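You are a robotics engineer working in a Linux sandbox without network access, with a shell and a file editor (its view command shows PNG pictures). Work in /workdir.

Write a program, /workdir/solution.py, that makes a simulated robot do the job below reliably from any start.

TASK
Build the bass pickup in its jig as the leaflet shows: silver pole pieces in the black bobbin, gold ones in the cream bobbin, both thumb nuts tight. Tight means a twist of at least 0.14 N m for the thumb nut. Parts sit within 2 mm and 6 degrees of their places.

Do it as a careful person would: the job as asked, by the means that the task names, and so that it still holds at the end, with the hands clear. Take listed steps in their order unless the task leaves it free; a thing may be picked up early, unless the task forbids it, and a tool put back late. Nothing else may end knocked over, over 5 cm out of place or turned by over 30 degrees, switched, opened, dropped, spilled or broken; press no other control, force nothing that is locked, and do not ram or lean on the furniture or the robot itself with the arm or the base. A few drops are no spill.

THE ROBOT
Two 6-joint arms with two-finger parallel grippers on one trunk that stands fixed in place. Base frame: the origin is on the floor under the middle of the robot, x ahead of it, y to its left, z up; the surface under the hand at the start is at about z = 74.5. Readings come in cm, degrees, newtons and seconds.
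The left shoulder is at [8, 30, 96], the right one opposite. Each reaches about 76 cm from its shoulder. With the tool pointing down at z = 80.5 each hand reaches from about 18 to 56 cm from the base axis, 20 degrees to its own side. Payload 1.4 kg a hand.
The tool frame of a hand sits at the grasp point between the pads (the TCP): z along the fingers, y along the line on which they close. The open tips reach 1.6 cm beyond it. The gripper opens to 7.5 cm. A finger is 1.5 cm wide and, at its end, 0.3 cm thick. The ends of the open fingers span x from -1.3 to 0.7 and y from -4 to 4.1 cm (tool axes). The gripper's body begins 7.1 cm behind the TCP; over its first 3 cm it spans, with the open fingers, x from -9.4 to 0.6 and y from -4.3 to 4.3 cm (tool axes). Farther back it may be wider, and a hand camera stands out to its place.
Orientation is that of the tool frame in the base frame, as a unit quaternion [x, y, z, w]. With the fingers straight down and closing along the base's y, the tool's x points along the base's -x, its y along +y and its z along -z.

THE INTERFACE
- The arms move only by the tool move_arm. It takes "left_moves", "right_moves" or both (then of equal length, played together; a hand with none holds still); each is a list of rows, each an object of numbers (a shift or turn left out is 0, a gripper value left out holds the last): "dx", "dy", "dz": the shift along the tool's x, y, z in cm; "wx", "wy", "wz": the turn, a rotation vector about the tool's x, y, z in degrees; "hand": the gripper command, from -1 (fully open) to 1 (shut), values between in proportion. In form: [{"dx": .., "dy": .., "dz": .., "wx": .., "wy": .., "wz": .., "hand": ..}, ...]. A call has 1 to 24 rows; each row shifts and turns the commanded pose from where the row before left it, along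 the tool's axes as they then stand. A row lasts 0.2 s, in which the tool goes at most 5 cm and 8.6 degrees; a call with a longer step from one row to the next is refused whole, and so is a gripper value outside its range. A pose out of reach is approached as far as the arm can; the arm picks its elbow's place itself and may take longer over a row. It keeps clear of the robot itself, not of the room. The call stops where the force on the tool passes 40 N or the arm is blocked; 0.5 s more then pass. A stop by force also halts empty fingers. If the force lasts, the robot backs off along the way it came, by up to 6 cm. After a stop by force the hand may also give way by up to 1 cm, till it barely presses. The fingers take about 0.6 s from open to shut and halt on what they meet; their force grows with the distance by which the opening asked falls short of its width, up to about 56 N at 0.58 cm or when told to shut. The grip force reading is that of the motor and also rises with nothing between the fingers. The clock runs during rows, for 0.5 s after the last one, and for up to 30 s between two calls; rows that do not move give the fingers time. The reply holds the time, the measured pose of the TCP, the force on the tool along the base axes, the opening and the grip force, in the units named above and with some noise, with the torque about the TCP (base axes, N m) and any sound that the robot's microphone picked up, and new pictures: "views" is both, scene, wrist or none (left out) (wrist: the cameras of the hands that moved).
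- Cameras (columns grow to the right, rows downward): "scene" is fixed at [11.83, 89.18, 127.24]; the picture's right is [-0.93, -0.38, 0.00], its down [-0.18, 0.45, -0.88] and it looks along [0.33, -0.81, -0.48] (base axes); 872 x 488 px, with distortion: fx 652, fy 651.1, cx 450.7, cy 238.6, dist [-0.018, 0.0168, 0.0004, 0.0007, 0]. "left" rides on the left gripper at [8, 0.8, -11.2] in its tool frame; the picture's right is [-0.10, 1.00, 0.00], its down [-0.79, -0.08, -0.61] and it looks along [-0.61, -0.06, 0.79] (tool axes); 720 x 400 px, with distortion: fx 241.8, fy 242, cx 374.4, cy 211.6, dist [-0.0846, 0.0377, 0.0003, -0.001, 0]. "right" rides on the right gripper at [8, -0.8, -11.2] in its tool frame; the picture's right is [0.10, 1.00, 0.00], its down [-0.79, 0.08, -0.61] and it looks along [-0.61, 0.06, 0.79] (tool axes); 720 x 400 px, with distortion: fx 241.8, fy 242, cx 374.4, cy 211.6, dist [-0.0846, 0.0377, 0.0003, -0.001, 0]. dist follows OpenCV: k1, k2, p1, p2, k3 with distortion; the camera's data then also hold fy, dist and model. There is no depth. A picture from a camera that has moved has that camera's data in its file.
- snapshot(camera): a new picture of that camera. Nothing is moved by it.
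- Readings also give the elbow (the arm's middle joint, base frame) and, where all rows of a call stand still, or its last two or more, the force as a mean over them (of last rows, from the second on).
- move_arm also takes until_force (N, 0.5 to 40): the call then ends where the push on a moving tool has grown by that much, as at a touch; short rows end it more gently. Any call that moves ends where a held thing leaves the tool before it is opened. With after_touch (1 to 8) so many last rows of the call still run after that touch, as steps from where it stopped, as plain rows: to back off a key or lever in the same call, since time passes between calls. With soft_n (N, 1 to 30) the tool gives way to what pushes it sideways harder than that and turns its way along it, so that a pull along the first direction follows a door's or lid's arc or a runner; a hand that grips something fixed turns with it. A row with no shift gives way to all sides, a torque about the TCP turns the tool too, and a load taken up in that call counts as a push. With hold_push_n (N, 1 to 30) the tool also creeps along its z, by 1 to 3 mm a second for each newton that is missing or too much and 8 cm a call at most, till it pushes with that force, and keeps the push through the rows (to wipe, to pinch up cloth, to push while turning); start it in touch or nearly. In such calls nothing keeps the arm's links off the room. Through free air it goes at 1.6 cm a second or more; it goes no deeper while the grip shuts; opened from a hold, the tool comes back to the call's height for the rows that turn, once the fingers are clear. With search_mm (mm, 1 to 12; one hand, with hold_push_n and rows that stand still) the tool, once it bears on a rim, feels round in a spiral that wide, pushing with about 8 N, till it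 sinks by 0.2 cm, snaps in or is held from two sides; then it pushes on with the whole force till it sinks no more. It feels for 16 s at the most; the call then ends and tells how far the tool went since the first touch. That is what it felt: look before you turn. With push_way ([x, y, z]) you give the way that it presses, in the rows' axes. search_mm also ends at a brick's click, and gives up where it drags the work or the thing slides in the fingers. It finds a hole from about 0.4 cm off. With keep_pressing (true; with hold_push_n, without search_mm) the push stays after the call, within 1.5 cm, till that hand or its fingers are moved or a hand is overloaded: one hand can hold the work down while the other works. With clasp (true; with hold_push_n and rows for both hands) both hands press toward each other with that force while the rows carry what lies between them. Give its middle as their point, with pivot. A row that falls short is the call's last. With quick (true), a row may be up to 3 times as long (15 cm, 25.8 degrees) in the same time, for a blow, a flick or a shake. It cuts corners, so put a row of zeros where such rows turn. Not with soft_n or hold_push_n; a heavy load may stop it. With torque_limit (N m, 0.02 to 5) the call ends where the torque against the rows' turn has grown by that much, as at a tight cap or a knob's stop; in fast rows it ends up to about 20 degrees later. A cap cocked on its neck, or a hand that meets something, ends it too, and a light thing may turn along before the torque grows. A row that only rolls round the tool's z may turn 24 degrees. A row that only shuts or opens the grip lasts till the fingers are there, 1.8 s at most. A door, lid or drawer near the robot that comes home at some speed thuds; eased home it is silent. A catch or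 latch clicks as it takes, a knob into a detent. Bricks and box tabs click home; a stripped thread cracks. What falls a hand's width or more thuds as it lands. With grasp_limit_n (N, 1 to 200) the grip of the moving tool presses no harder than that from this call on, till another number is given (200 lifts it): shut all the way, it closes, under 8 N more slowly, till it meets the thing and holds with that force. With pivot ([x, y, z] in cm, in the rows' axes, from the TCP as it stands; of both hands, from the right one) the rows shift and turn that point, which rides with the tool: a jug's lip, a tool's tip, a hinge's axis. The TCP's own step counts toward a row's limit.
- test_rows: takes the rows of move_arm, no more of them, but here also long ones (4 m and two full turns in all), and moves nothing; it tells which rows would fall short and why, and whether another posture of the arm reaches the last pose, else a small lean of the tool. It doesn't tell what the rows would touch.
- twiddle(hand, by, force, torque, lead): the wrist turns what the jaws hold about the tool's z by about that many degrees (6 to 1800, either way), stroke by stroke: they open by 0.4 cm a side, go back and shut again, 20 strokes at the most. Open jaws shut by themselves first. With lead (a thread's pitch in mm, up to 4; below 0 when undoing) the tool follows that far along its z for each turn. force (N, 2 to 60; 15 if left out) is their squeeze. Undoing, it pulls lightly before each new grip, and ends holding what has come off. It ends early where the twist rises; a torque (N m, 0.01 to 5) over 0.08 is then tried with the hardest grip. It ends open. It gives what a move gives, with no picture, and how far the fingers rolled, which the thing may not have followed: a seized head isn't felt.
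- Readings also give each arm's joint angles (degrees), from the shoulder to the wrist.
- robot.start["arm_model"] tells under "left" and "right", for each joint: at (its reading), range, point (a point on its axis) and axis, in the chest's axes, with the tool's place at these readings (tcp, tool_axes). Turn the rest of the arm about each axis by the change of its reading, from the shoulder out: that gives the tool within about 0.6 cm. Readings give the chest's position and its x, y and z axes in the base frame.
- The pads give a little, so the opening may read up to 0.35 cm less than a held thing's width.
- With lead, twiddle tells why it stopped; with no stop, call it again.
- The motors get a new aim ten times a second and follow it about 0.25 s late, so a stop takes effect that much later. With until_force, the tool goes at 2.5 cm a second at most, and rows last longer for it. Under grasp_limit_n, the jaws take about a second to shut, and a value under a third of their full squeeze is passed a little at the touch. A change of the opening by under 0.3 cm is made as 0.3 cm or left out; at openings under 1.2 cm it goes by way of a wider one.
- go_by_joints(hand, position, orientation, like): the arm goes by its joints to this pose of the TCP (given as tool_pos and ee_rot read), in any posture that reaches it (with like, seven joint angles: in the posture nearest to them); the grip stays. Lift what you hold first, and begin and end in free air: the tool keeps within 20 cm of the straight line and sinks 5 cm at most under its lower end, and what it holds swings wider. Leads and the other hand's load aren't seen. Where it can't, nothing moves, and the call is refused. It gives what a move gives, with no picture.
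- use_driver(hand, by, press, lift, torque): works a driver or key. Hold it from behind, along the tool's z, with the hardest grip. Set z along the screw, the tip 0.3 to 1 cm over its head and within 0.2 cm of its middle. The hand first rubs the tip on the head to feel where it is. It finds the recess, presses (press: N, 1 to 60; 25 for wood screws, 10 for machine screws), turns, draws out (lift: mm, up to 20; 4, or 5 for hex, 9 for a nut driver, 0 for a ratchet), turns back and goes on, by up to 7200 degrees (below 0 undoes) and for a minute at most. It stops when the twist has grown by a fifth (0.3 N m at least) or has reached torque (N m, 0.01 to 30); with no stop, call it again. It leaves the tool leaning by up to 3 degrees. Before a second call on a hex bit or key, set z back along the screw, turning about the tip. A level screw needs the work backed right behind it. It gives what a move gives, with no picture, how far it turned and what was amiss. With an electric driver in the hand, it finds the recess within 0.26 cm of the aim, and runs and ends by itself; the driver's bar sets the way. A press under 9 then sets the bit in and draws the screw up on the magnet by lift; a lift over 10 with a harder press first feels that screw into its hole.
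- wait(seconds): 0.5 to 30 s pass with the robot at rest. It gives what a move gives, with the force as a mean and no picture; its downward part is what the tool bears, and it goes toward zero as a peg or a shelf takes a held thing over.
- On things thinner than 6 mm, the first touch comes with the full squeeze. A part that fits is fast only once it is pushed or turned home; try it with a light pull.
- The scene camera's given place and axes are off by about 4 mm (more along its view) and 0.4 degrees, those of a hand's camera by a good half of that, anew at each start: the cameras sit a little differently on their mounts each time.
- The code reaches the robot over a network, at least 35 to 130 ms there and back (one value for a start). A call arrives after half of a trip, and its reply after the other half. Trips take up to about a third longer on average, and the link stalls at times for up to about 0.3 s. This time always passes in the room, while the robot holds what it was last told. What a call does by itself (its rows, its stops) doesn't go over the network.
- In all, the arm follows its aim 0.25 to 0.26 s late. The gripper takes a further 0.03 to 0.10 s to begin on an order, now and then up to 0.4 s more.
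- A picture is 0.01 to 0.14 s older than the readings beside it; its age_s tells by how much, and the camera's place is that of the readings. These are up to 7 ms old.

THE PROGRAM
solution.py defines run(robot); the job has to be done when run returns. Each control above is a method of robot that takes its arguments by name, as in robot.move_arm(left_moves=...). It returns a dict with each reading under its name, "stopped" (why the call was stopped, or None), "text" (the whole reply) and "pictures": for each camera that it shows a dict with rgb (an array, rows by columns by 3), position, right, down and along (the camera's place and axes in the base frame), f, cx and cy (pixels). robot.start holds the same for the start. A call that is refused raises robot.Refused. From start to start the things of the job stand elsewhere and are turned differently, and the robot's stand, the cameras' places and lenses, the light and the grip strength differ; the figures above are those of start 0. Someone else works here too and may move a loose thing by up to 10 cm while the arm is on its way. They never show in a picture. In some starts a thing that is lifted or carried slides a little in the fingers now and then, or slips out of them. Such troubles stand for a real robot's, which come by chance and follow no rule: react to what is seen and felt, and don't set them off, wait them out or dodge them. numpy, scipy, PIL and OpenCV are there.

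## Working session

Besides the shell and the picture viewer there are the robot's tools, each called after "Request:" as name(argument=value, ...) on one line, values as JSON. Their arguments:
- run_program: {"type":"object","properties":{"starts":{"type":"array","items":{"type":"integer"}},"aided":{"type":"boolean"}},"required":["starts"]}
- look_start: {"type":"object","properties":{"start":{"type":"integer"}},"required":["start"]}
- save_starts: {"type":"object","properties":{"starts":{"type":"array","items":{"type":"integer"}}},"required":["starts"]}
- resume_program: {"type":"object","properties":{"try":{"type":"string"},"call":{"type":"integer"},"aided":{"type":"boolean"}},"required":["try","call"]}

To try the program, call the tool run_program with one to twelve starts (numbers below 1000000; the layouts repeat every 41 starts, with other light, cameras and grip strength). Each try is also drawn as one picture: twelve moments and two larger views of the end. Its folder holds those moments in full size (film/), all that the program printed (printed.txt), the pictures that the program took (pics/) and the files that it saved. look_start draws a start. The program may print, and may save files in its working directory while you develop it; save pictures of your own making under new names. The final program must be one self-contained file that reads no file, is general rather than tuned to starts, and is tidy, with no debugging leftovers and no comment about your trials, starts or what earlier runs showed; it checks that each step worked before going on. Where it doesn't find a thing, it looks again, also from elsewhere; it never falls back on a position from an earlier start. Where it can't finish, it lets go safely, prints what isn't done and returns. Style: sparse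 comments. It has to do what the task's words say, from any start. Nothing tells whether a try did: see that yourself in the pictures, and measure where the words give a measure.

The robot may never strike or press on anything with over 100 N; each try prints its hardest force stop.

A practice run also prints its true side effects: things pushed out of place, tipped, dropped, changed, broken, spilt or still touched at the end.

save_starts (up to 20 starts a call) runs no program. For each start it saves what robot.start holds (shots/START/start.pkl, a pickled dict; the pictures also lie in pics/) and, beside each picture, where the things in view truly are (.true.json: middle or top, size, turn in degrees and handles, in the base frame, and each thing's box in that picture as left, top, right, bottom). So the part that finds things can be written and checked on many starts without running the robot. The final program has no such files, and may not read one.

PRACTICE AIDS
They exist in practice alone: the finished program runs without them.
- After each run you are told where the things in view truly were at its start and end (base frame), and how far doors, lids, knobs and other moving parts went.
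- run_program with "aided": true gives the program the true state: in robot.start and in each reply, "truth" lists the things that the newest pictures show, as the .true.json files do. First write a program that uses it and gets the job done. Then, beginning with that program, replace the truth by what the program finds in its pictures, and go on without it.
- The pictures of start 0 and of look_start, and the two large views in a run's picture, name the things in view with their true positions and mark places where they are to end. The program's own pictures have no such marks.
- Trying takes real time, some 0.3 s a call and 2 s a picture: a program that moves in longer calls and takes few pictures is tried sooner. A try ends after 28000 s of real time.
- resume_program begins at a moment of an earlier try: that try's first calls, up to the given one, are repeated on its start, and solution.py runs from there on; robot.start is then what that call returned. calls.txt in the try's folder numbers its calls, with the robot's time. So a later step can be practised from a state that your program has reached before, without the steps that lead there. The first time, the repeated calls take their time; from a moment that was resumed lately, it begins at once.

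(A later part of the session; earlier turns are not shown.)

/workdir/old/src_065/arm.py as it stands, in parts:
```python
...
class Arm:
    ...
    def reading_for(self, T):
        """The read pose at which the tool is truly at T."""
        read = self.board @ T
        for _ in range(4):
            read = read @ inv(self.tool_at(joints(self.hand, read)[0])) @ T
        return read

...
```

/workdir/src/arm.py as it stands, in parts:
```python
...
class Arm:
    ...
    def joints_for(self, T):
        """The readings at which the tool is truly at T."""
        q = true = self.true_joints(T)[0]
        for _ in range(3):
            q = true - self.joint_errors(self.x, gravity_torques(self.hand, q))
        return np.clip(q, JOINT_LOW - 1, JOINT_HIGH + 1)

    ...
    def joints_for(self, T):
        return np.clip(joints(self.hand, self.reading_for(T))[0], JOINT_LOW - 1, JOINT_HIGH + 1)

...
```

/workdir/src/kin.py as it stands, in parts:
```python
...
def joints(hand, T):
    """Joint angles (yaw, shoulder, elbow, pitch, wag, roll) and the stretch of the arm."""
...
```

```bash
cd /workdir; cat src/arm.py
```

```text
from board import *

# A finger's outline as its camera sees it (tool axes, y from the pad outward).
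FINGER = np.array([(0.825, 1.664, -4.2), (0.74, 0.629, -1.481), (0.717, 0.16, 1.219), (0.602, -0.055, 1.29), (-0.379, -0.072, 1.24),
                   (-1.572, -0.094, -0.206), (-3.648, 0.045, -2.523)])
SMALLEST_STEP = np.array([0.03, 0.04, 0.06, 0.08, 0.1, 0.3])
JITTER = np.array([0.05, 0.1, 0.08, 0.12, 0.12, 0.15])
INCHING_LEAD = np.array([0.9, 0.55, 0.5, 0.65, 0.6, 0.9])
FULL_OPENING = 7.5
BEAM = ((-20.0, -44.5, 70.0), (14.6, 44.5, 86.6))
HAND_CORNERS = np.r_[lattice([7.4, 10.7], [-2.1, 2.1], [-10.3, -13.2]), lattice([-9.4, 0.7], [-6.5, 6.5], [-5.5, -10.0])]


def finger_edges(width):
    out = []
    for s in (1, -1):
        Y = (FINGER + [0, width / 2, 0]) * [1, s, 1]
        ways = [(0, s, 0)] * 2 + [(0.6, 0, 0.8)] + [(0, -s, 0)] * 3
        out += [segment(a, b, way, 0.25) for a, b, way in zip(Y, Y[1:], ways)]
    return np.concatenate(out)


def finger_border(inner, outer):
    top = inner.max(-1)
    return (np.ptp(inner, axis=-1) < 0.3 * top + 8) & (top < 110) & (outer.sum(-1) > 1.25 * inner.sum(-1))


def gravity_torques(hand, q):
    T, chain = forward(hand, q, True)
    p = [link[:3, 3] for link in chain]
    masses = [((p[1] + p[2]) / 2, 1.3, 1), ((p[2] + p[3]) / 2, 1.0, 2), (p[4], 0.7, 3), (move(T, [-4.4, 0, -11]), 0.9, 5)]
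    return np.array([sum(np.cross(c - p[j], [0, 0, -0.0981 * m]) @ chain[j][:3, JOINT_AXES[j]] for c, m, last in masses if j <= last)
                     for j in range(6)])


def twist(T, origin):
    """The turn and shift, in outer axes, that take origin to T."""
    return np.r_[rotvec(T[:3, :3] @ origin[:3, :3].T), T[:3, 3] - origin[:3, 3]]


class Arm:
    """One arm. A Kalman filter learns from the pictures where the hand truly is for given readings.

    Its state: base (6), joint zeros (6), joint sag (6), joint play (6), camera mount (6), passing joint errors (6), zoom.
    """

    def __init__(self, robot, hand, board):
        self.robot, self.hand, self.board = robot, hand, board
        self.shoulder = move(inv(board), (6.0, 30.0 * SIDE[hand], 0))[:2]
        self.q, self.slack = None, np.zeros(6)
        self.passing = np.array([0.12, 0.12, 0.15, 0.2, 0.25, 0.25])
        self.x = np.r_[np.zeros(12), 0, 0.1, 0.1, 0.7, 0.7, 0, np.zeros(19)]
        self.P = np.diag(np.r_[0.2, 0.2, 0.5, 0.8, 0.8, 0.4, [2.5] * 6, 0, 0.1, 0.15, 0.5, 0.8, 0, 0.1, 0.03, 0.03, 0.05, 0.15, 0.15,
                               [0.4] * 3, [0.4] * 3, self.passing, 0.7] ** 2)
        self.take(robot.start)
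        self.command, self.lag, self.sag = None, np.array([0.27, 0.95, 0.52, 0.5, 0.53, 0.4]), np.array([0, -0.15, -0.13, 0, 0, 0])
        self.given_mount = inv(self.read) @ View(robot.start["pictures"][hand]).given
        self.mount, self.mount_spread = self.given_mount.copy(), np.diag([0.15, 0.15, 0.15, 0.45, 0.25, 0.5, 0.001]) ** 2

    def take(self, reply):
        self.reply, self.width = reply, reply[self.hand + "_grip_width"]
        s, a = SIDE[self.hand], reply[self.hand + "_joint angles"]
        q = np.array([-s * a[0], a[1], a[3], a[4], s * (a[5] - 90), s * a[6]])
        T, chain = forward(self.hand, q, True)
        J = np.radians([np.cross(link[:3, k], T[:3, 3] - link[:3, 3]) for link, k in zip(chain, JOINT_AXES)]).T
        q = q + J.T @ np.linalg.solve(J @ J.T + 0.04 * np.eye(3), reply[self.hand + "_tool_pos"] - T[:3, 3])
        self.read = forward(self.hand, q)
        if self.q is not None:
            self.slack = np.clip(self.slack + (q - self.q) / 0.25, -1, 1)
            keep = np.ones(37)
            keep[30:36] = np.exp(-np.linalg.norm(q - self.q) / 40 - np.abs(q - self.q).clip(0, 1) / 8)
            self.x, self.P = self.x * keep, self.P * np.outer(keep, keep)
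            self.P[30:36, 30:36] += np.diag(self.passing ** 2 * (1 - keep[30:36] ** 2))
        self.q = q

    def joint_errors(self, x, torques):
        return x[6:12] + x[12:18] * torques + x[18:24] * self.slack + x[30:36]

    def camera_at(self, q, x=None, torques=None):
        x = self.x if x is None else x
        T = forward(self.hand, q + self.joint_errors(x, gravity_torques(self.hand, q) if torques is None else torques))
        return frame(rot(x[:3]), x[3:6]) @ inv(self.board) @ T @ self.given_mount @ frame(rot(x[24:27]), x[27:30])

    def tool_at(self, q):
        return self.camera_at(q) @ inv(self.mount)

    @property
    def pose(self):
        return self.tool_at(self.q)

    def true_joints(self, T):
        x = self.x
        hand = self.mount @ inv(self.given_mount @ frame(rot(x[24:27]), x[27:30]))
        return joints(self.hand, self.board @ inv(frame(rot(x[:3]), x[3:6])) @ T @ hand)

    def joints_for(self, T):
        """The readings at which the tool is truly at T."""
        q = true = self.true_joints(T)[0]
        for _ in range(3):
            q = true - self.joint_errors(self.x, gravity_torques(self.hand, q))
        return np.clip(q, JOINT_LOW - 1, JOINT_HIGH + 1)

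    def strain(self, T):
        """How awkward the arm's posture is with the tool at these poses; inf where it cannot get."""
        q, stretch = self.true_joints(T)
        q = q - self.joint_errors(self.x, gravity_torques(self.hand, [0, 45, 70, 45, 0, 0]))
        spares = np.minimum(q - JOINT_LOW, JOINT_HIGH - q)
        spare = spares[..., [0, 1, 3, 4, 5]].min(-1)
        cost = np.maximum(stretch - 45.5, 0) ** 2 / 6 + np.maximum(1 - spare / 12, 0) ** 2 * 2 + np.maximum(q[..., 2] - 140, 0) / 15
        fine = (stretch < LONGEST) & (spares.min(-1) > 0)
        P = placed(forward(self.hand, q[fine]), HAND_CORNERS)
        fine[fine] = np.maximum(P - BEAM[1], BEAM[0] - P).max(-1).min(-1) > 1.7
        return np.where(fine, cost, np.inf)

    def look(self, picture=None):
        """Takes a picture and learns the hand's place from the board in it."""
        view = View(picture or self.robot.snapshot(camera=self.hand)["pictures"][self.hand])
        torques = gravity_torques(self.hand, self.q)
        view.T, view.f = self.camera_at(self.q), view.f * (1 + self.x[36] / 100)
        H = np.zeros((7, 37))
        H[:6] = np.stack([twist(self.camera_at(self.q, self.x + d, torques), view.T) for d in 0.01 * np.eye(37)], 1) / 0.01
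        H[6, 36] = 1
        S = H @ self.P @ H.T + np.diag([0.03, 0.03, 0.03, 0.01, 0.01, 0.01, 0.01]) ** 2
        doubt = math.sqrt(np.trace(S[:3, :3])) * 4.2 + math.sqrt(np.trace(S[3:6, 3:6])) * 10
        change, spread, view.agree = fit_camera(view, S, max(2 * doubt, 10))
        view.spread, view.change = spread, change
        K = self.P @ H.T @ np.linalg.inv(S)
        self.x, self.P = self.x + K @ change, self.P - K @ (S - spread) @ K.T
        left = twist(view.T, self.camera_at(self.q))
        self.x = self.x + K @ np.r_[left, 0]
        if self.width > FULL_OPENING - 0.1:
            self.find_fingers(view)
        view.tool = view.T @ inv(self.mount)
        view.hands = [(view.tool, self.width)]
        return view

    def find_fingers(self, view):
        def measure(view, reach):
            E = finger_edges(self.width)
            uv, n, ok = in_picture(view, E)
            off, contrast = seek(view, uv, n, reach, finger_border)
            ok &= contrast > 0
            return E[ok, 0], (uv + off[:, None] * n)[ok], n[ok]

        seen, zoom, view.T = view.T, view.f, self.mount
        _, spread, agree = fit_camera(view, self.mount_spread, 60 * math.sqrt(self.mount_spread[5, 5]), measure)
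        if agree > 45:
            self.mount, self.mount_spread = view.T, spread + np.diag([0.01] * 6 + [0]) ** 2
        view.T, view.f = seen, zoom

    def play(self, commands, openings={}, **options):
        """Sends commanded poses (base frame) as rows, with openings by their numbers. Gives the reason if the call was stopped.

        The robot keeps two decimals of a row, so the command is followed in those too.
        """
        rows, last = [], self.command
        for number, T in enumerate(commands):
            start, d = last, twist(T, last)
            n = max(1, math.ceil(max(np.linalg.norm(d[:3]) / 8.3, np.linalg.norm(d[3:]) / 4.8)))
            for k in range(n):
                step = inv(last) @ shifted(start, d * (k + 1) / n)
                row = np.r_[step[:3, 3], rotvec(step[:3, :3])].round(2)
                rows.append(dict(zip(("dx", "dy", "dz", "wx", "wy", "wz"), row.tolist())))
                last = last @ frame(rot(row[3:]), row[:3])
            if number in openings:
                rows[-1]["hand"] = float(np.clip(1 - 2 * openings[number] / FULL_OPENING, -1, 1))
        for k in range(0, len(rows), 24):
            self.take(self.robot.move_arm(**{self.hand + "_moves": rows[k:k + 24]}, **options))
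            if self.reply["stopped"]:
                stopped = self.reply["stopped"]
                self.sync()
                return stopped
        self.command = last
        return None

    def sync(self):
        """Makes the commanded pose known again."""
        self.command = self.read
        try:
            self.take(self.robot.go_by_joints(hand=self.hand, position=self.read[:3, 3].tolist(),
                                              orientation=Rotation.from_matrix(self.read[:3, :3]).as_quat().tolist()))
        except self.robot.Refused as refusal:
            print("Refused:", refusal)

    def drag(self, q):
        """How far each joint trails its command; the shoulder's friction grows with its load."""
        return self.lag * [1, 0.3 + 0.078 * abs(gravity_torques(self.hand, q)[1]), 1, 1, 1, 1]

    def follow(self, path, free=True, **options):
        """Leads the joints through the readings in path, each commanded ahead by what its friction holds it back."""
        lead = np.clip((joints(self.hand, self.command)[0] - self.q - self.sag) / self.drag(self.q), -1, 1)
        lead = np.where(np.abs(path[-1] - self.q) < SMALLEST_STEP, 0, lead)
        commands, last, start = [], self.q, self.q
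        for q in path:
            lead, last = np.clip(lead + (q - last) / SMALLEST_STEP * 2 * (np.abs(np.array(path) - start).max(0) > SMALLEST_STEP), -1, 1), q
            commands.append(forward(self.hand, q + lead * self.drag(q) + self.sag))
        stopped = self.play(commands, **options)
        if free and not stopped and np.linalg.norm(twist(forward(self.hand, last), self.read)[3:]) > 0.6:
            note("  short", last - self.q, self.q)
            self.sync()
            return "the arm fell short" if np.abs(last - self.q).max() > 4 else None
        if free and not stopped and last[2] > 50:
            short = np.clip(last - self.q, -0.5, 0.5) * (np.abs(lead) > 0.99) * (np.abs(self.q - start) > 1.0)
            self.lag, self.sag = np.clip(self.lag + 0.1 * short * lead, 0.1, 2.0), self.sag + 0.08 * short
        return stopped

    def joints_for(self, T):
        return np.clip(joints(self.hand, self.reading_for(T))[0], JOINT_LOW - 1, JOINT_HIGH + 1)

    def line(self, T, step=1.5, **options):
        start = self.pose
        d = twist(T, start)
        n = max(1, math.ceil(max(np.linalg.norm(d[:3]) / (4 * step), np.linalg.norm(d[3:]) / step)))
        return self.follow([self.joints_for(shifted(start, d * k / n)) for k in range(1, n + 1)], **options)

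    def sunk(self, q, point, height):
        """The joints q with the shoulder turned till a point of the tool is at this height."""
        q, step = q.copy(), np.array([0, 0.1, 0, 0, 0, 0])
        for _ in range(2):
            a, b = (move(self.tool_at(p), point)[2] for p in (q, q + step))
            q += step * (height - a) / (b - a)
        return q

    def sink(self, point, height):
        """Moves by the shoulder alone, so that the other joints stay where their friction holds them."""
        goal = self.sunk(self.q, point, height)
        n = 1 + int(abs(move(self.pose, point)[2] - height) / 0.3)
        return self.follow([self.q + (goal - self.q) * (k + 1) / n for k in range(n)], free=False)

    def aim(self, points, goals, tolerance=0.04, tries=10):
        """Inches a few joints till sinking will bring the points of the tool onto their goals. Gives the miss that is left."""
        points, goals = np.atleast_2d(points), np.atleast_2d(goals)
        middle, height, extra = points.mean(0), goals[:, 2].mean(), np.zeros(6)

        def entry(q):
            return move(self.tool_at(self.sunk(q, middle, height)), points)[:, :2].ravel()

        for k in range(tries + 1):
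            for more in (0.0, 0.2, 0.4):
                if not 0.15 < move(self.pose, middle)[2] - height < 1.0:
                    self.sink(middle, height + 0.5 + more)
            miss = goals[:, :2].ravel() - entry(self.q)
            worst = np.linalg.norm(miss.reshape(-1, 2), axis=1).max()
            if worst < tolerance or k == tries:
                return worst
            J = np.stack([entry(self.q + 0.1 * step) - entry(self.q) for step in np.eye(6)], 1) / 0.1
            rise = np.array([move(self.tool_at(self.q + 0.1 * step) - self.pose, middle)[2] for step in np.eye(6)]) / 0.1
            lever, plans = np.linalg.norm(J, axis=0) / math.sqrt(len(points)), []
            for chosen in ([5, 2], [5, 3], [0, 2], [0, 3], [5, 0]) if len(points) == 1 else ([0, 2, 5], [0, 3, 5], [0, 2, 4], [0, 3, 4]):
                d = np.zeros(6)
                d[chosen] = np.linalg.lstsq(J[:, chosen], miss, rcond=None)[0]
                d *= np.abs(d) * lever > 0.6 * tolerance
                plans.append((np.linalg.norm(miss - J @ d) + (d != 0) @ (JITTER * lever) + 0.2 * abs(rise @ d) + 0.02 * np.abs(d).sum(), d))
            d, before = min(plans, key=lambda plan: plan[0])[1], self.q
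            command = self.q + self.sag + d + np.sign(d) * (INCHING_LEAD + extra) * self.drag(self.q)
            command[1] -= 0.4 * (k % 2)
            self.play([forward(self.hand, command)])
            extra = np.where((self.q - before) * d < 0.3 * d ** 2, extra + 0.2, 0)
            note("    aim %.2f" % worst, d, self.q - before)

    def grip(self, width, force=200):
        return self.play([self.command], {0: width}, grasp_limit_n=force)
```

```bash
cd /workdir; python - <<'E'
s=open('src/arm.py').read()
a='''    def joints_for(self, T):
        return np.clip(joints(self.hand, self.reading_for(T))[0], JOINT_LOW - 1, JOINT_HIGH + 1)

'''
assert s.count(a)==1
open('src/arm.py','w').write(s.replace(a,''))
E
cat src/plan.py src/rig.py
```

```text
from detect import *


def turns(axis, angles):
    return np.array([frame(rot(np.multiply(axis, a))) for a in angles])


def on_pad(P):
    """Whether points (tool axes) lie on the inner face of a finger."""
    return (P[..., 2] < 1.6) & (P[..., 2] > -1.5) & (P[..., 0] < 0.65) & (P[..., 0] > np.interp(-P[..., 2], -SECTIONS[0], SECTIONS[1]))


class Grasps:
    """Ways to hold a part, and the turns that leave it looking the same.

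    Each has a tool pose in the part's frame, a width, a cost, and the step (tool axes) that draws the fingers out of holes.
    """

    def __init__(self, rows, alike):
        self.poses, self.widths, self.costs, self.exits = (np.array(column) for column in zip(*rows))
        self.alike = alike


def round_grasps(width, span, heights, deepest, leans):
    """The pads lie along the axis, between the ends of span; the tips reach no more than deepest past it if the part lies."""
    axis = np.outer(np.linspace(*span, 40), [0, 0, 1])
    for lean in leans:
        R = tool(0, lean)
        pad, way = R @ [0, 0, 1.05], np.sign(lean)
        past = (way * (FINGER_POINTS @ R.T - pad)[:, 0]).max()
        for back in [0.0] + [past - deepest] * int(20 < abs(lean) < 160 and past > deepest + 0.05):
            for height in heights:
                G = frame(R, np.array([-way * back, 0, height]) - pad)
                touch = on_pad(move(inv(G), axis)).mean() * (span[1] - span[0])
                if touch > 0.45:
                    yield G, width, 2.5 * max(1.0 - touch, 0) + back, np.zeros(3)


def rough_grasps(width, span, heights):
    """Pinches by the pads' margins, for tight places, and at a slant that the part gives way to, for far ones."""
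    axis = np.outer(np.linspace(*span, 20), [0, 0, 1])
    for lean, back, height, slant in np.r_[lattice(range(-90, 91, 10), (-0.8, -0.55, -0.3, 0.3, 0.55, 0.8), heights, [0]),
                                           lattice(range(40, 66, 5), (0, -0.3), heights, (-40, -28, 28, 40))]:
        R = tool(0, lean)
        G = frame(R, np.array([back, 0, 0]) - R @ [0, 0, 1.05])
        touch = min(on_pad(move(inv(G), axis + (x, 0, -height))).mean() for x in (-0.15, 0.15)) * (span[1] - span[0])
        if touch > 0.25:
            yield frame(rot([slant, 0, 0]), (0, 0, height)) @ G, width, 2.5 * max(1.0 - touch, 0) + abs(slant) / 20, np.zeros(3)


def end_grasps(length, offsets):
    """The pads close on the ends of a round part that lies."""
    for way, offset in lattice((1, -1), offsets):
        R = rot([90 * way, 0, 0])
        yield frame(R, -R @ [offset, 0, 1.35]), length, 0.5 + abs(offset), np.zeros(3)


def side_grasps(across, bottom):
    """The pads close across the width."""
    for lean, offset in lattice(np.arange(-52.5, 53, 7.5), (0, 1.5, -1.5, 3, -3)):
        R = tool(90, lean)
        G = frame(R, (0, offset - (R @ [0, 0, 1.2])[1], bottom - (FINGER_POINTS @ R.T)[:, 2].min()))
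        yield G, across, abs(lean) / 60 + (offset / 2.2) ** 2, np.zeros(3)


def face_grasps():
    """The pads close on the faces of a bobbin that stands on its side with its x upward."""
    for G, width, cost, step in side_grasps(1.3, 0.1):
        for turn in HALF_TURN:
            yield frame(LYING) @ turn @ G, width, cost, step


def corner_in_hole(lean):
    """Where a finger's front corner gets to in a hole, from the middle of its mouth."""
    slope = math.tan(math.radians(lean))
    depth = min(0.4, 0.95 / (slope + 1 / slope))
    return np.array([depth * (slope - 1 / slope) / 2, 0, -depth])


def hole_grasps(top, rows):
    """The front corners of the fingers dip into the outer holes of a row and pinch what lies between them."""
    for lean, x in lattice((20, 25, 30, 35, 40, 44, 47, 49, 51, 54), rows):
        R, corner = tool(0, lean), corner_in_hole(lean)
        yield frame(R, corner + (x, 0, top) - R @ FINGER_CORNER), 4.7, 4 * (0.4 + corner[2]), R.T @ [0, 0, 0.9]


def wall_grasps(holes, heading, distance, slants):
    """One corner dips into a hole, and the other one lies lower, outside the wall at this heading and distance from it."""
    for lean, slant, side in lattice(range(25, 56, 5), slants, (1, -1)):
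        R, corner, tilt = tool(0, lean), corner_in_hole(lean), rot([-side * slant, 0, 0])
        width = round((distance - 0.3 + 0.4 * abs(tilt[1, 2])) / tilt[1, 1], 1)
        G = frame(tilt, (0, 0.3 * side, 0.035 * max(slant - 30, 0))) @ frame(R, corner + (0, side * width / 2, 0) - R @ FINGER_CORNER)
        for hole in holes:
            yield frame(rot([0, 0, heading - 90 * side]), hole) @ G, width, 1.5 + 4 * (0.4 + corner[2]) + slant / 20, R.T @ [0, 0, 0.9]


SPINS, HALF_TURN = turns([0, 0, 1], range(0, 360, 10)), turns([0, 0, 1], (0, 180))
BOTH_ENDS = turns([0, 1, 0], (0, 180))
GRASPS = {"pole": Grasps([*round_grasps(0.95, (-1.0, 1.0), (-0.1, 0.3, 0.6, 0.9, 1.2), 0.38, range(-90, 91, 5)), *end_grasps(2.2, [0])],
                         (BOTH_ENDS[:, None] @ SPINS).reshape(-1, 4, 4)),
          "nut": Grasps([*round_grasps(2.15, (0.5, 1.5), (0.7, 0.95, 1.2, 1.5), 0.8, range(-175, 181, 5)), *end_grasps(3.0, (0, 0.6, -0.7))], SPINS),
          "bobbin": Grasps([*side_grasps(2.2, -0.3), *hole_grasps(0.65, [0])], (BOTH_ENDS[:, None] @ HALF_TURN).reshape(-1, 4, 4)),
          "cover": Grasps([*side_grasps(5.35, -0.1), *hole_grasps(1.05, [ROW, -ROW])], HALF_TURN)}
ROUGH_GRASPS = {"pole": Grasps([*rough_grasps(0.95, (-1.0, 1.0), (0.1, 0.6, 1.0)), *end_grasps(2.2, (-0.7, -0.4, 0.4, 0.65))], GRASPS["pole"].alike),
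                "nut": Grasps([*rough_grasps(2.15, (0.5, 1.5), (0.8, 1.3)), *end_grasps(3.0, (-1.0, 0.8))], SPINS),
                "bobbin": Grasps([*side_grasps(2.2, -0.3), *hole_grasps(0.65, [0]), *wall_grasps([(0, 2.85, 0.65)], 90, 1.56, (0, 12, 23)),
                                  *wall_grasps(lattice([0], HOLE_ROW, [0.65]), 0, 1.1, (15, 23, 29, 35))], GRASPS["bobbin"].alike),
                "cover": Grasps([*side_grasps(5.35, -0.1), *hole_grasps(1.05, [ROW, -ROW]),
                                 *wall_grasps(lattice([ROW], HOLE_ROW, [1.05]), 0, 1.5, (15, 30))], HALF_TURN)}
FACE_GRASPS = Grasps(face_grasps(), np.eye(4)[None])


def all_costs(arm, room, grasps, at, spare=0.7, least=0.04, steep=3):
    """The costs and the tool's poses for a part at this pose, by the part's turns and the grasps; steep weighs the need to see it from above."""
    T = at @ grasps.alike[:, None] @ grasps.poses
    cost = np.where((T[..., 2, 2] < -0.4) & (np.abs(T[..., 2, 1]) < 0.75), 0.0, np.inf)
    on = np.isfinite(cost)
    sight = unit(placed(T[on], arm.mount[None, :3, 3])[:, 0] - at[:3, 3])[:, 2]
    cost[on] = arm.strain(T[on]) + 3 * T[on][:, 2, 1] ** 2 + 2 * np.maximum(T[on][:, 2, 2] + 0.85, 0) + steep * np.maximum(0.7 - sight, 0) ** 2
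    for width in np.unique(grasps.widths):
        on = (cost < 12) & (grasps.widths == width)
        if on.any():
            cost[on] += room.crowding(T[on], width, spare, least)
    return np.where(cost < 12, cost, np.inf), T


def reach_costs(*args, **options):
    """The least cost of each grasp, and the tool's pose for it."""
    cost, T = all_costs(*args, **options)
    best = cost.argmin(0), np.arange(cost.shape[1])
    return cost[best], T[best]


def pushers(in_hole):
    """Poses of the shut fingers that push along x, with a flat side or with a corner in a hole, and their costs. The origin is at the part's top."""
    headings, depths = (range(0, 360, 15), (0.15, 0.22, 0.3)) if in_hole else ((90, -90), (0.7, 1.0))
    heading, lean, roll, depth = lattice(headings, range(36, 65, 4), range(-110, 111, 10), depths).T
    T = hinge(2, heading, 0) @ hinge(1, -lean, 0) @ frame(DOWN) @ hinge(2, roll, 0)
    P = placed(T, TIP_POINTS)
    height = (P[..., 2] - P[..., 2].min(1, keepdims=True)) / depth[:, None]
    front, low_front = (np.where(height < h, P[..., 0], -np.inf) for h in (1.0, 0.4))
    ramp = (front.max(1) - low_front.max(1)) / (0.6 * depth)
    share = (height < 1 if in_hole else np.exp((front - front.max(1, keepdims=True)) / 0.08))[..., None]
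    T[:, :3, 3] = -np.c_[((P * share).sum(1) / share.sum(1))[:, :2], P[..., 2].min(1) + depth]
    width = (np.linalg.norm(placed(T, TIP_POINTS)[..., :2], axis=-1) * (height < 1)).max(1)
    cost = lean / 40 + 2 * ramp + 3 * (1 - depth / depth.max())
    order = [k for k in np.argsort(cost) if (ramp[k] < 1 and width[k] < 0.55 if in_hole else ramp[k] < 0.2)]
    _, first = np.unique(np.c_[heading, lean, np.round(roll / 90), depth * (not in_hole)][order], axis=0, return_index=True)
    return T[order][first], cost[order][first]


PUSHERS = {in_hole: pushers(in_hole) for in_hole in (False, True)}


def slide(shape, turn, fingers, spots, normals):
    """The places and turns, all as complex numbers, of a flat part that fingers push along x; without normals the spots are holes."""
    place, inertia, track = 0 * turn, (0.55 * shape.radius) ** 2, []
    for k, finger in enumerate(np.linspace(fingers[0], fingers[-1], 6 * len(fingers) - 5)):
        P = (place - finger)[:, None] + turn[:, None] * spots
        depth = np.where((np.abs(P.imag) < 0.7) & (P.real > -0.6), np.maximum(-P.real, 0), 0)
        across = 1j * turn * spots[depth.argmax(1)]
        inward, friction = (1, np.pi) if normals is None else (-turn * normals[depth.argmax(1)], 0.45)
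        force = 1 - across * across.real / (inertia + np.abs(across) ** 2)
        force = inward * np.exp(1j * np.angle(force / inward).clip(-friction, friction))
        spin = (force * across.conj()).real / inertia
        amount = depth.max(1) * np.real(inward) / np.maximum(((force + spin * across) / inward).real, 0.1)
        place, turn = place + amount * force, turn * np.exp(1j * amount * spin)
        track += [(place, turn)] * (k % 6 == 0)
    return np.array(track).transpose(1, 2, 0)


def slides(room, shape, T, in_hole):
    """Lines along which a flat part can be pushed. Gives, step by step, the frames on them, the part's poses and the risks."""
    T = max(T @ GRASPS[shape.name].alike, key=lambda T: T[2, 2])
    body, holes = shape.solids[0], np.array([rim[:, 0].mean(0) for rim, _ in shape.holes if rim[0, 0, 2] > 0])
    foot = shape.points[shape.points[:, 2] < body.z0 + 0.01]
    level, flat = move(T, foot)[:, 2].min(), np.array([1, 1j, 0])
    heading, lane = lattice(range(0, 360, 10), range(len(holes)) if in_hole else np.arange(-4.5, 4.6, 0.75)).T
    turn = np.exp(1j * (math.atan2(-T[0, 1], T[1, 1]) - np.radians(heading)))
    if in_hole:
        spots, normals, start = holes @ flat, None, turn * (holes @ flat)[lane]
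    else:
        spots, normals = body.rim @ flat, body.normal @ flat
        P = turn[:, None] * spots
        start = 1j * lane + np.where(np.abs(P.imag - lane[:, None]) < 1.5, P.real, 0).min(1) - 0.6
    fingers = start + np.arange(11)[:, None] * (2.0 if in_hole else 1.0)
    (place, turned), (other_place, other_turn) = (slide(shape, turn, fingers + miss, spots, normals) for miss in (0.25j, -0.25j))
    ways = hinge(2, heading[:, None], (*T[:2, 3], level - body.z0))
    frames = ways @ hinge(2, 0 * place.real, np.dstack([fingers.T.real, fingers.T.imag, 0 * place.real + body.z1]))
    poses = ways @ hinge(2, np.angle(turned, deg=True), np.dstack([place.real, place.imag, 0 * place.real]))
    if in_hole:
        frames[:, 0, :3, 3] = move(T, holes[lane])
    feet = [foot - inset * unit(foot * [4, 1, 0]) for inset in (0.3, 0.5, 0.7, 0.9)]
    core = next((P for P in feet if room.gaps(poses[0, 0], P, [0])[0] > -0.3), feet[-1])
    blocked = (room.gaps(poses, core, [0])[0] < -0.3) | (support(poses[..., 0, 3], poses[..., 1, 3]) < level - 0.3)
    risk = np.maximum.accumulate(np.where(blocked, np.inf, 1.5 * (room.gaps(poses, foot, [2])[0] < -1.1)), 1)
    risk += 0.04 * np.abs(place) + 0.45 * (np.abs(place - other_place) + 3 * np.abs(turned - other_turn))
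    return frames, poses, np.where(np.abs(place) + 3 * np.abs(turned - turn[:, None]) > 1.2, risk, np.inf)
from plan import *

HANDS = tuple(SIDE)
SURVEYS = [((-20, -7, 6), (-32, -16, 0, 16, 32), 24, 0), ((-26, -13, 0, 13), (-40, -24, -8, 8, 24, 40), 20, 25),
           ((-21, -10, 1, 12), (-44, -31, -18, -6, 6, 18, 31, 44), 17, -25)]


class Trouble(Exception):
    """A step did not go as planned."""


class Rig:
    """The robot at its table: both arms and the way from place to place."""

    def __init__(self, robot, board):
        self.robot, self.board, self.room = robot, board, Room(board)
        self.arms = {hand: Arm(robot, hand, self.board) for hand in HANDS}
        for hand, arm in self.arms.items():
            arm.look(robot.start["pictures"][hand])
            arm.sync()
        self.busy, self.surveys = set(HANDS), 0

    def use(self, hand):
        """Gives this arm, with the other one out of the way."""
        for other in self.busy - {hand}:
            self.park(self.arms[other])
        if hand not in self.busy:
            self.arms[hand].sync()
        self.busy = {hand}
        return self.arms[hand]

    def park(self, arm):
        s = SIDE[arm.hand]
        self.travel(arm, inv(self.board) @ frame(tool(40 * s, 0), (23, 44 * s, 99)))

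    def travel(self, arm, goal, load=None, opening=None):
        """Up, across by the joints at a height that is clear, and down."""
        start = arm.pose
        for height in np.arange(min(start[2, 3], goal[2, 3]), 32, 1.5):
            stops = [arm.joints_for(raised(T, max(height - T[2, 3], 0))) for T in (start, goal)]
            across = np.array([arm.tool_at(q) for q in self.between(arm, *stops, 3.0)])
            if self.room.clearance(across, max(arm.width, opening or 0), load).min() > 1.5:
                break
        path = [arm.q]
        for T in self.steps(start, max(height - start[2, 3], 0)):
            path.append(arm.joints_for(T))
        options = {} if opening is None else {"openings": {len(path) - 1: opening}, "grasp_limit_n": 200}
        path += self.between(arm, path[-1], stops[1], 7.0)
        path += [arm.joints_for(T) for T in self.steps(goal, max(height - goal[2, 3], 0))[-2::-1] + [goal]]
        stopped = arm.follow(path[1:], **options)
        if stopped:
            raise Trouble(stopped)

    @staticmethod
    def steps(T, rise):
        n = math.ceil(rise / 2.0)
        return [raised(T, rise * (k + 1) / n) for k in range(n)]

    @staticmethod
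    def between(arm, a, b, step):
        span = np.linalg.norm(forward(arm.hand, a)[:3, 3] - forward(arm.hand, b)[:3, 3])
        n = max(1, math.ceil(max(np.abs(b - a).max(), 2 * span) / step))
        return [a + (b - a) * (k + 1) / n for k in range(n)]

    def viewpoint(self, hand, target, distance, turn=0.0):
        """The best pose from which the hand's camera has the target in free sight, after its cost. Rolled, it can look down behind the jig."""
        arm = self.arms[hand]
        toward = target[:2] - arm.shoulder
        rolls = (-100, -70, 0, 70, 100) if target[0] > JIG[1][0] else [0]
        yaw, lean, roll, far, row = lattice(range(-60, 61, 15), range(-20, 66, 5), rolls, [1, 1.2, 1.45, 1.75], [-0.3, -0.42, -0.55]).T
        T = hinge(2, math.degrees(math.atan2(toward[1], toward[0])) + yaw, 0) @ hinge(1, -lean, 0) @ hinge(2, roll, 0) @ frame(DOWN)
        sight = np.einsum("nij,nj->ni", T[:, :3, :3] @ arm.mount[:3, :3], unit(np.c_[0 * row, row, 1 + 0 * row]))
        T[:, :3, 3] = target - distance * far[:, None] * sight - T[:, :3, :3] @ arm.mount[:3, 3]
        cost = 0.3 * arm.strain(T) + np.abs(yaw + 0.4 * roll - turn) / 30 + 6 * (1 + sight[:, 2]) + 2.5 * (far - 1) + 3 * np.abs(row + 0.42) + 0.5 * (roll != 0)
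        on = cost < np.inf
        cost[on] += np.where(self.room.clearance(T[on], FULL_OPENING) < 2.5, np.inf, 0)
        return cost.min(), T[cost.argmin()]

    def view_from(self, arm, pose):
        try:
            self.travel(arm, pose, opening=FULL_OPENING)
        except Trouble as trouble:
            print("On the way to a viewpoint:", trouble)
        return arm.look()

    def survey(self):
        """Pictures of the whole table from both hands, each time from other places."""
        xs, ys, distance, turn = SURVEYS[self.surveys % len(SURVEYS)]
        self.surveys += 1
        targets = [(x, y, 0) for k, y in enumerate(ys) for x in xs[::1 if k % 2 else -1]]
        options = {hand: [self.viewpoint(hand, target, distance, turn * SIDE[hand]) for target in targets] for hand in HANDS}
        costs = {hand: np.array([cost for cost, _ in options[hand]]) for hand in HANDS}
        views = []
        for hand in HANDS:
            arm = self.use(hand)
            for k in np.flatnonzero(costs[hand] < np.minimum(*costs.values()) + 1.5)[::int(SIDE[hand])]:
                views.append(self.view_from(arm, options[hand][k][1]))
        return views
```

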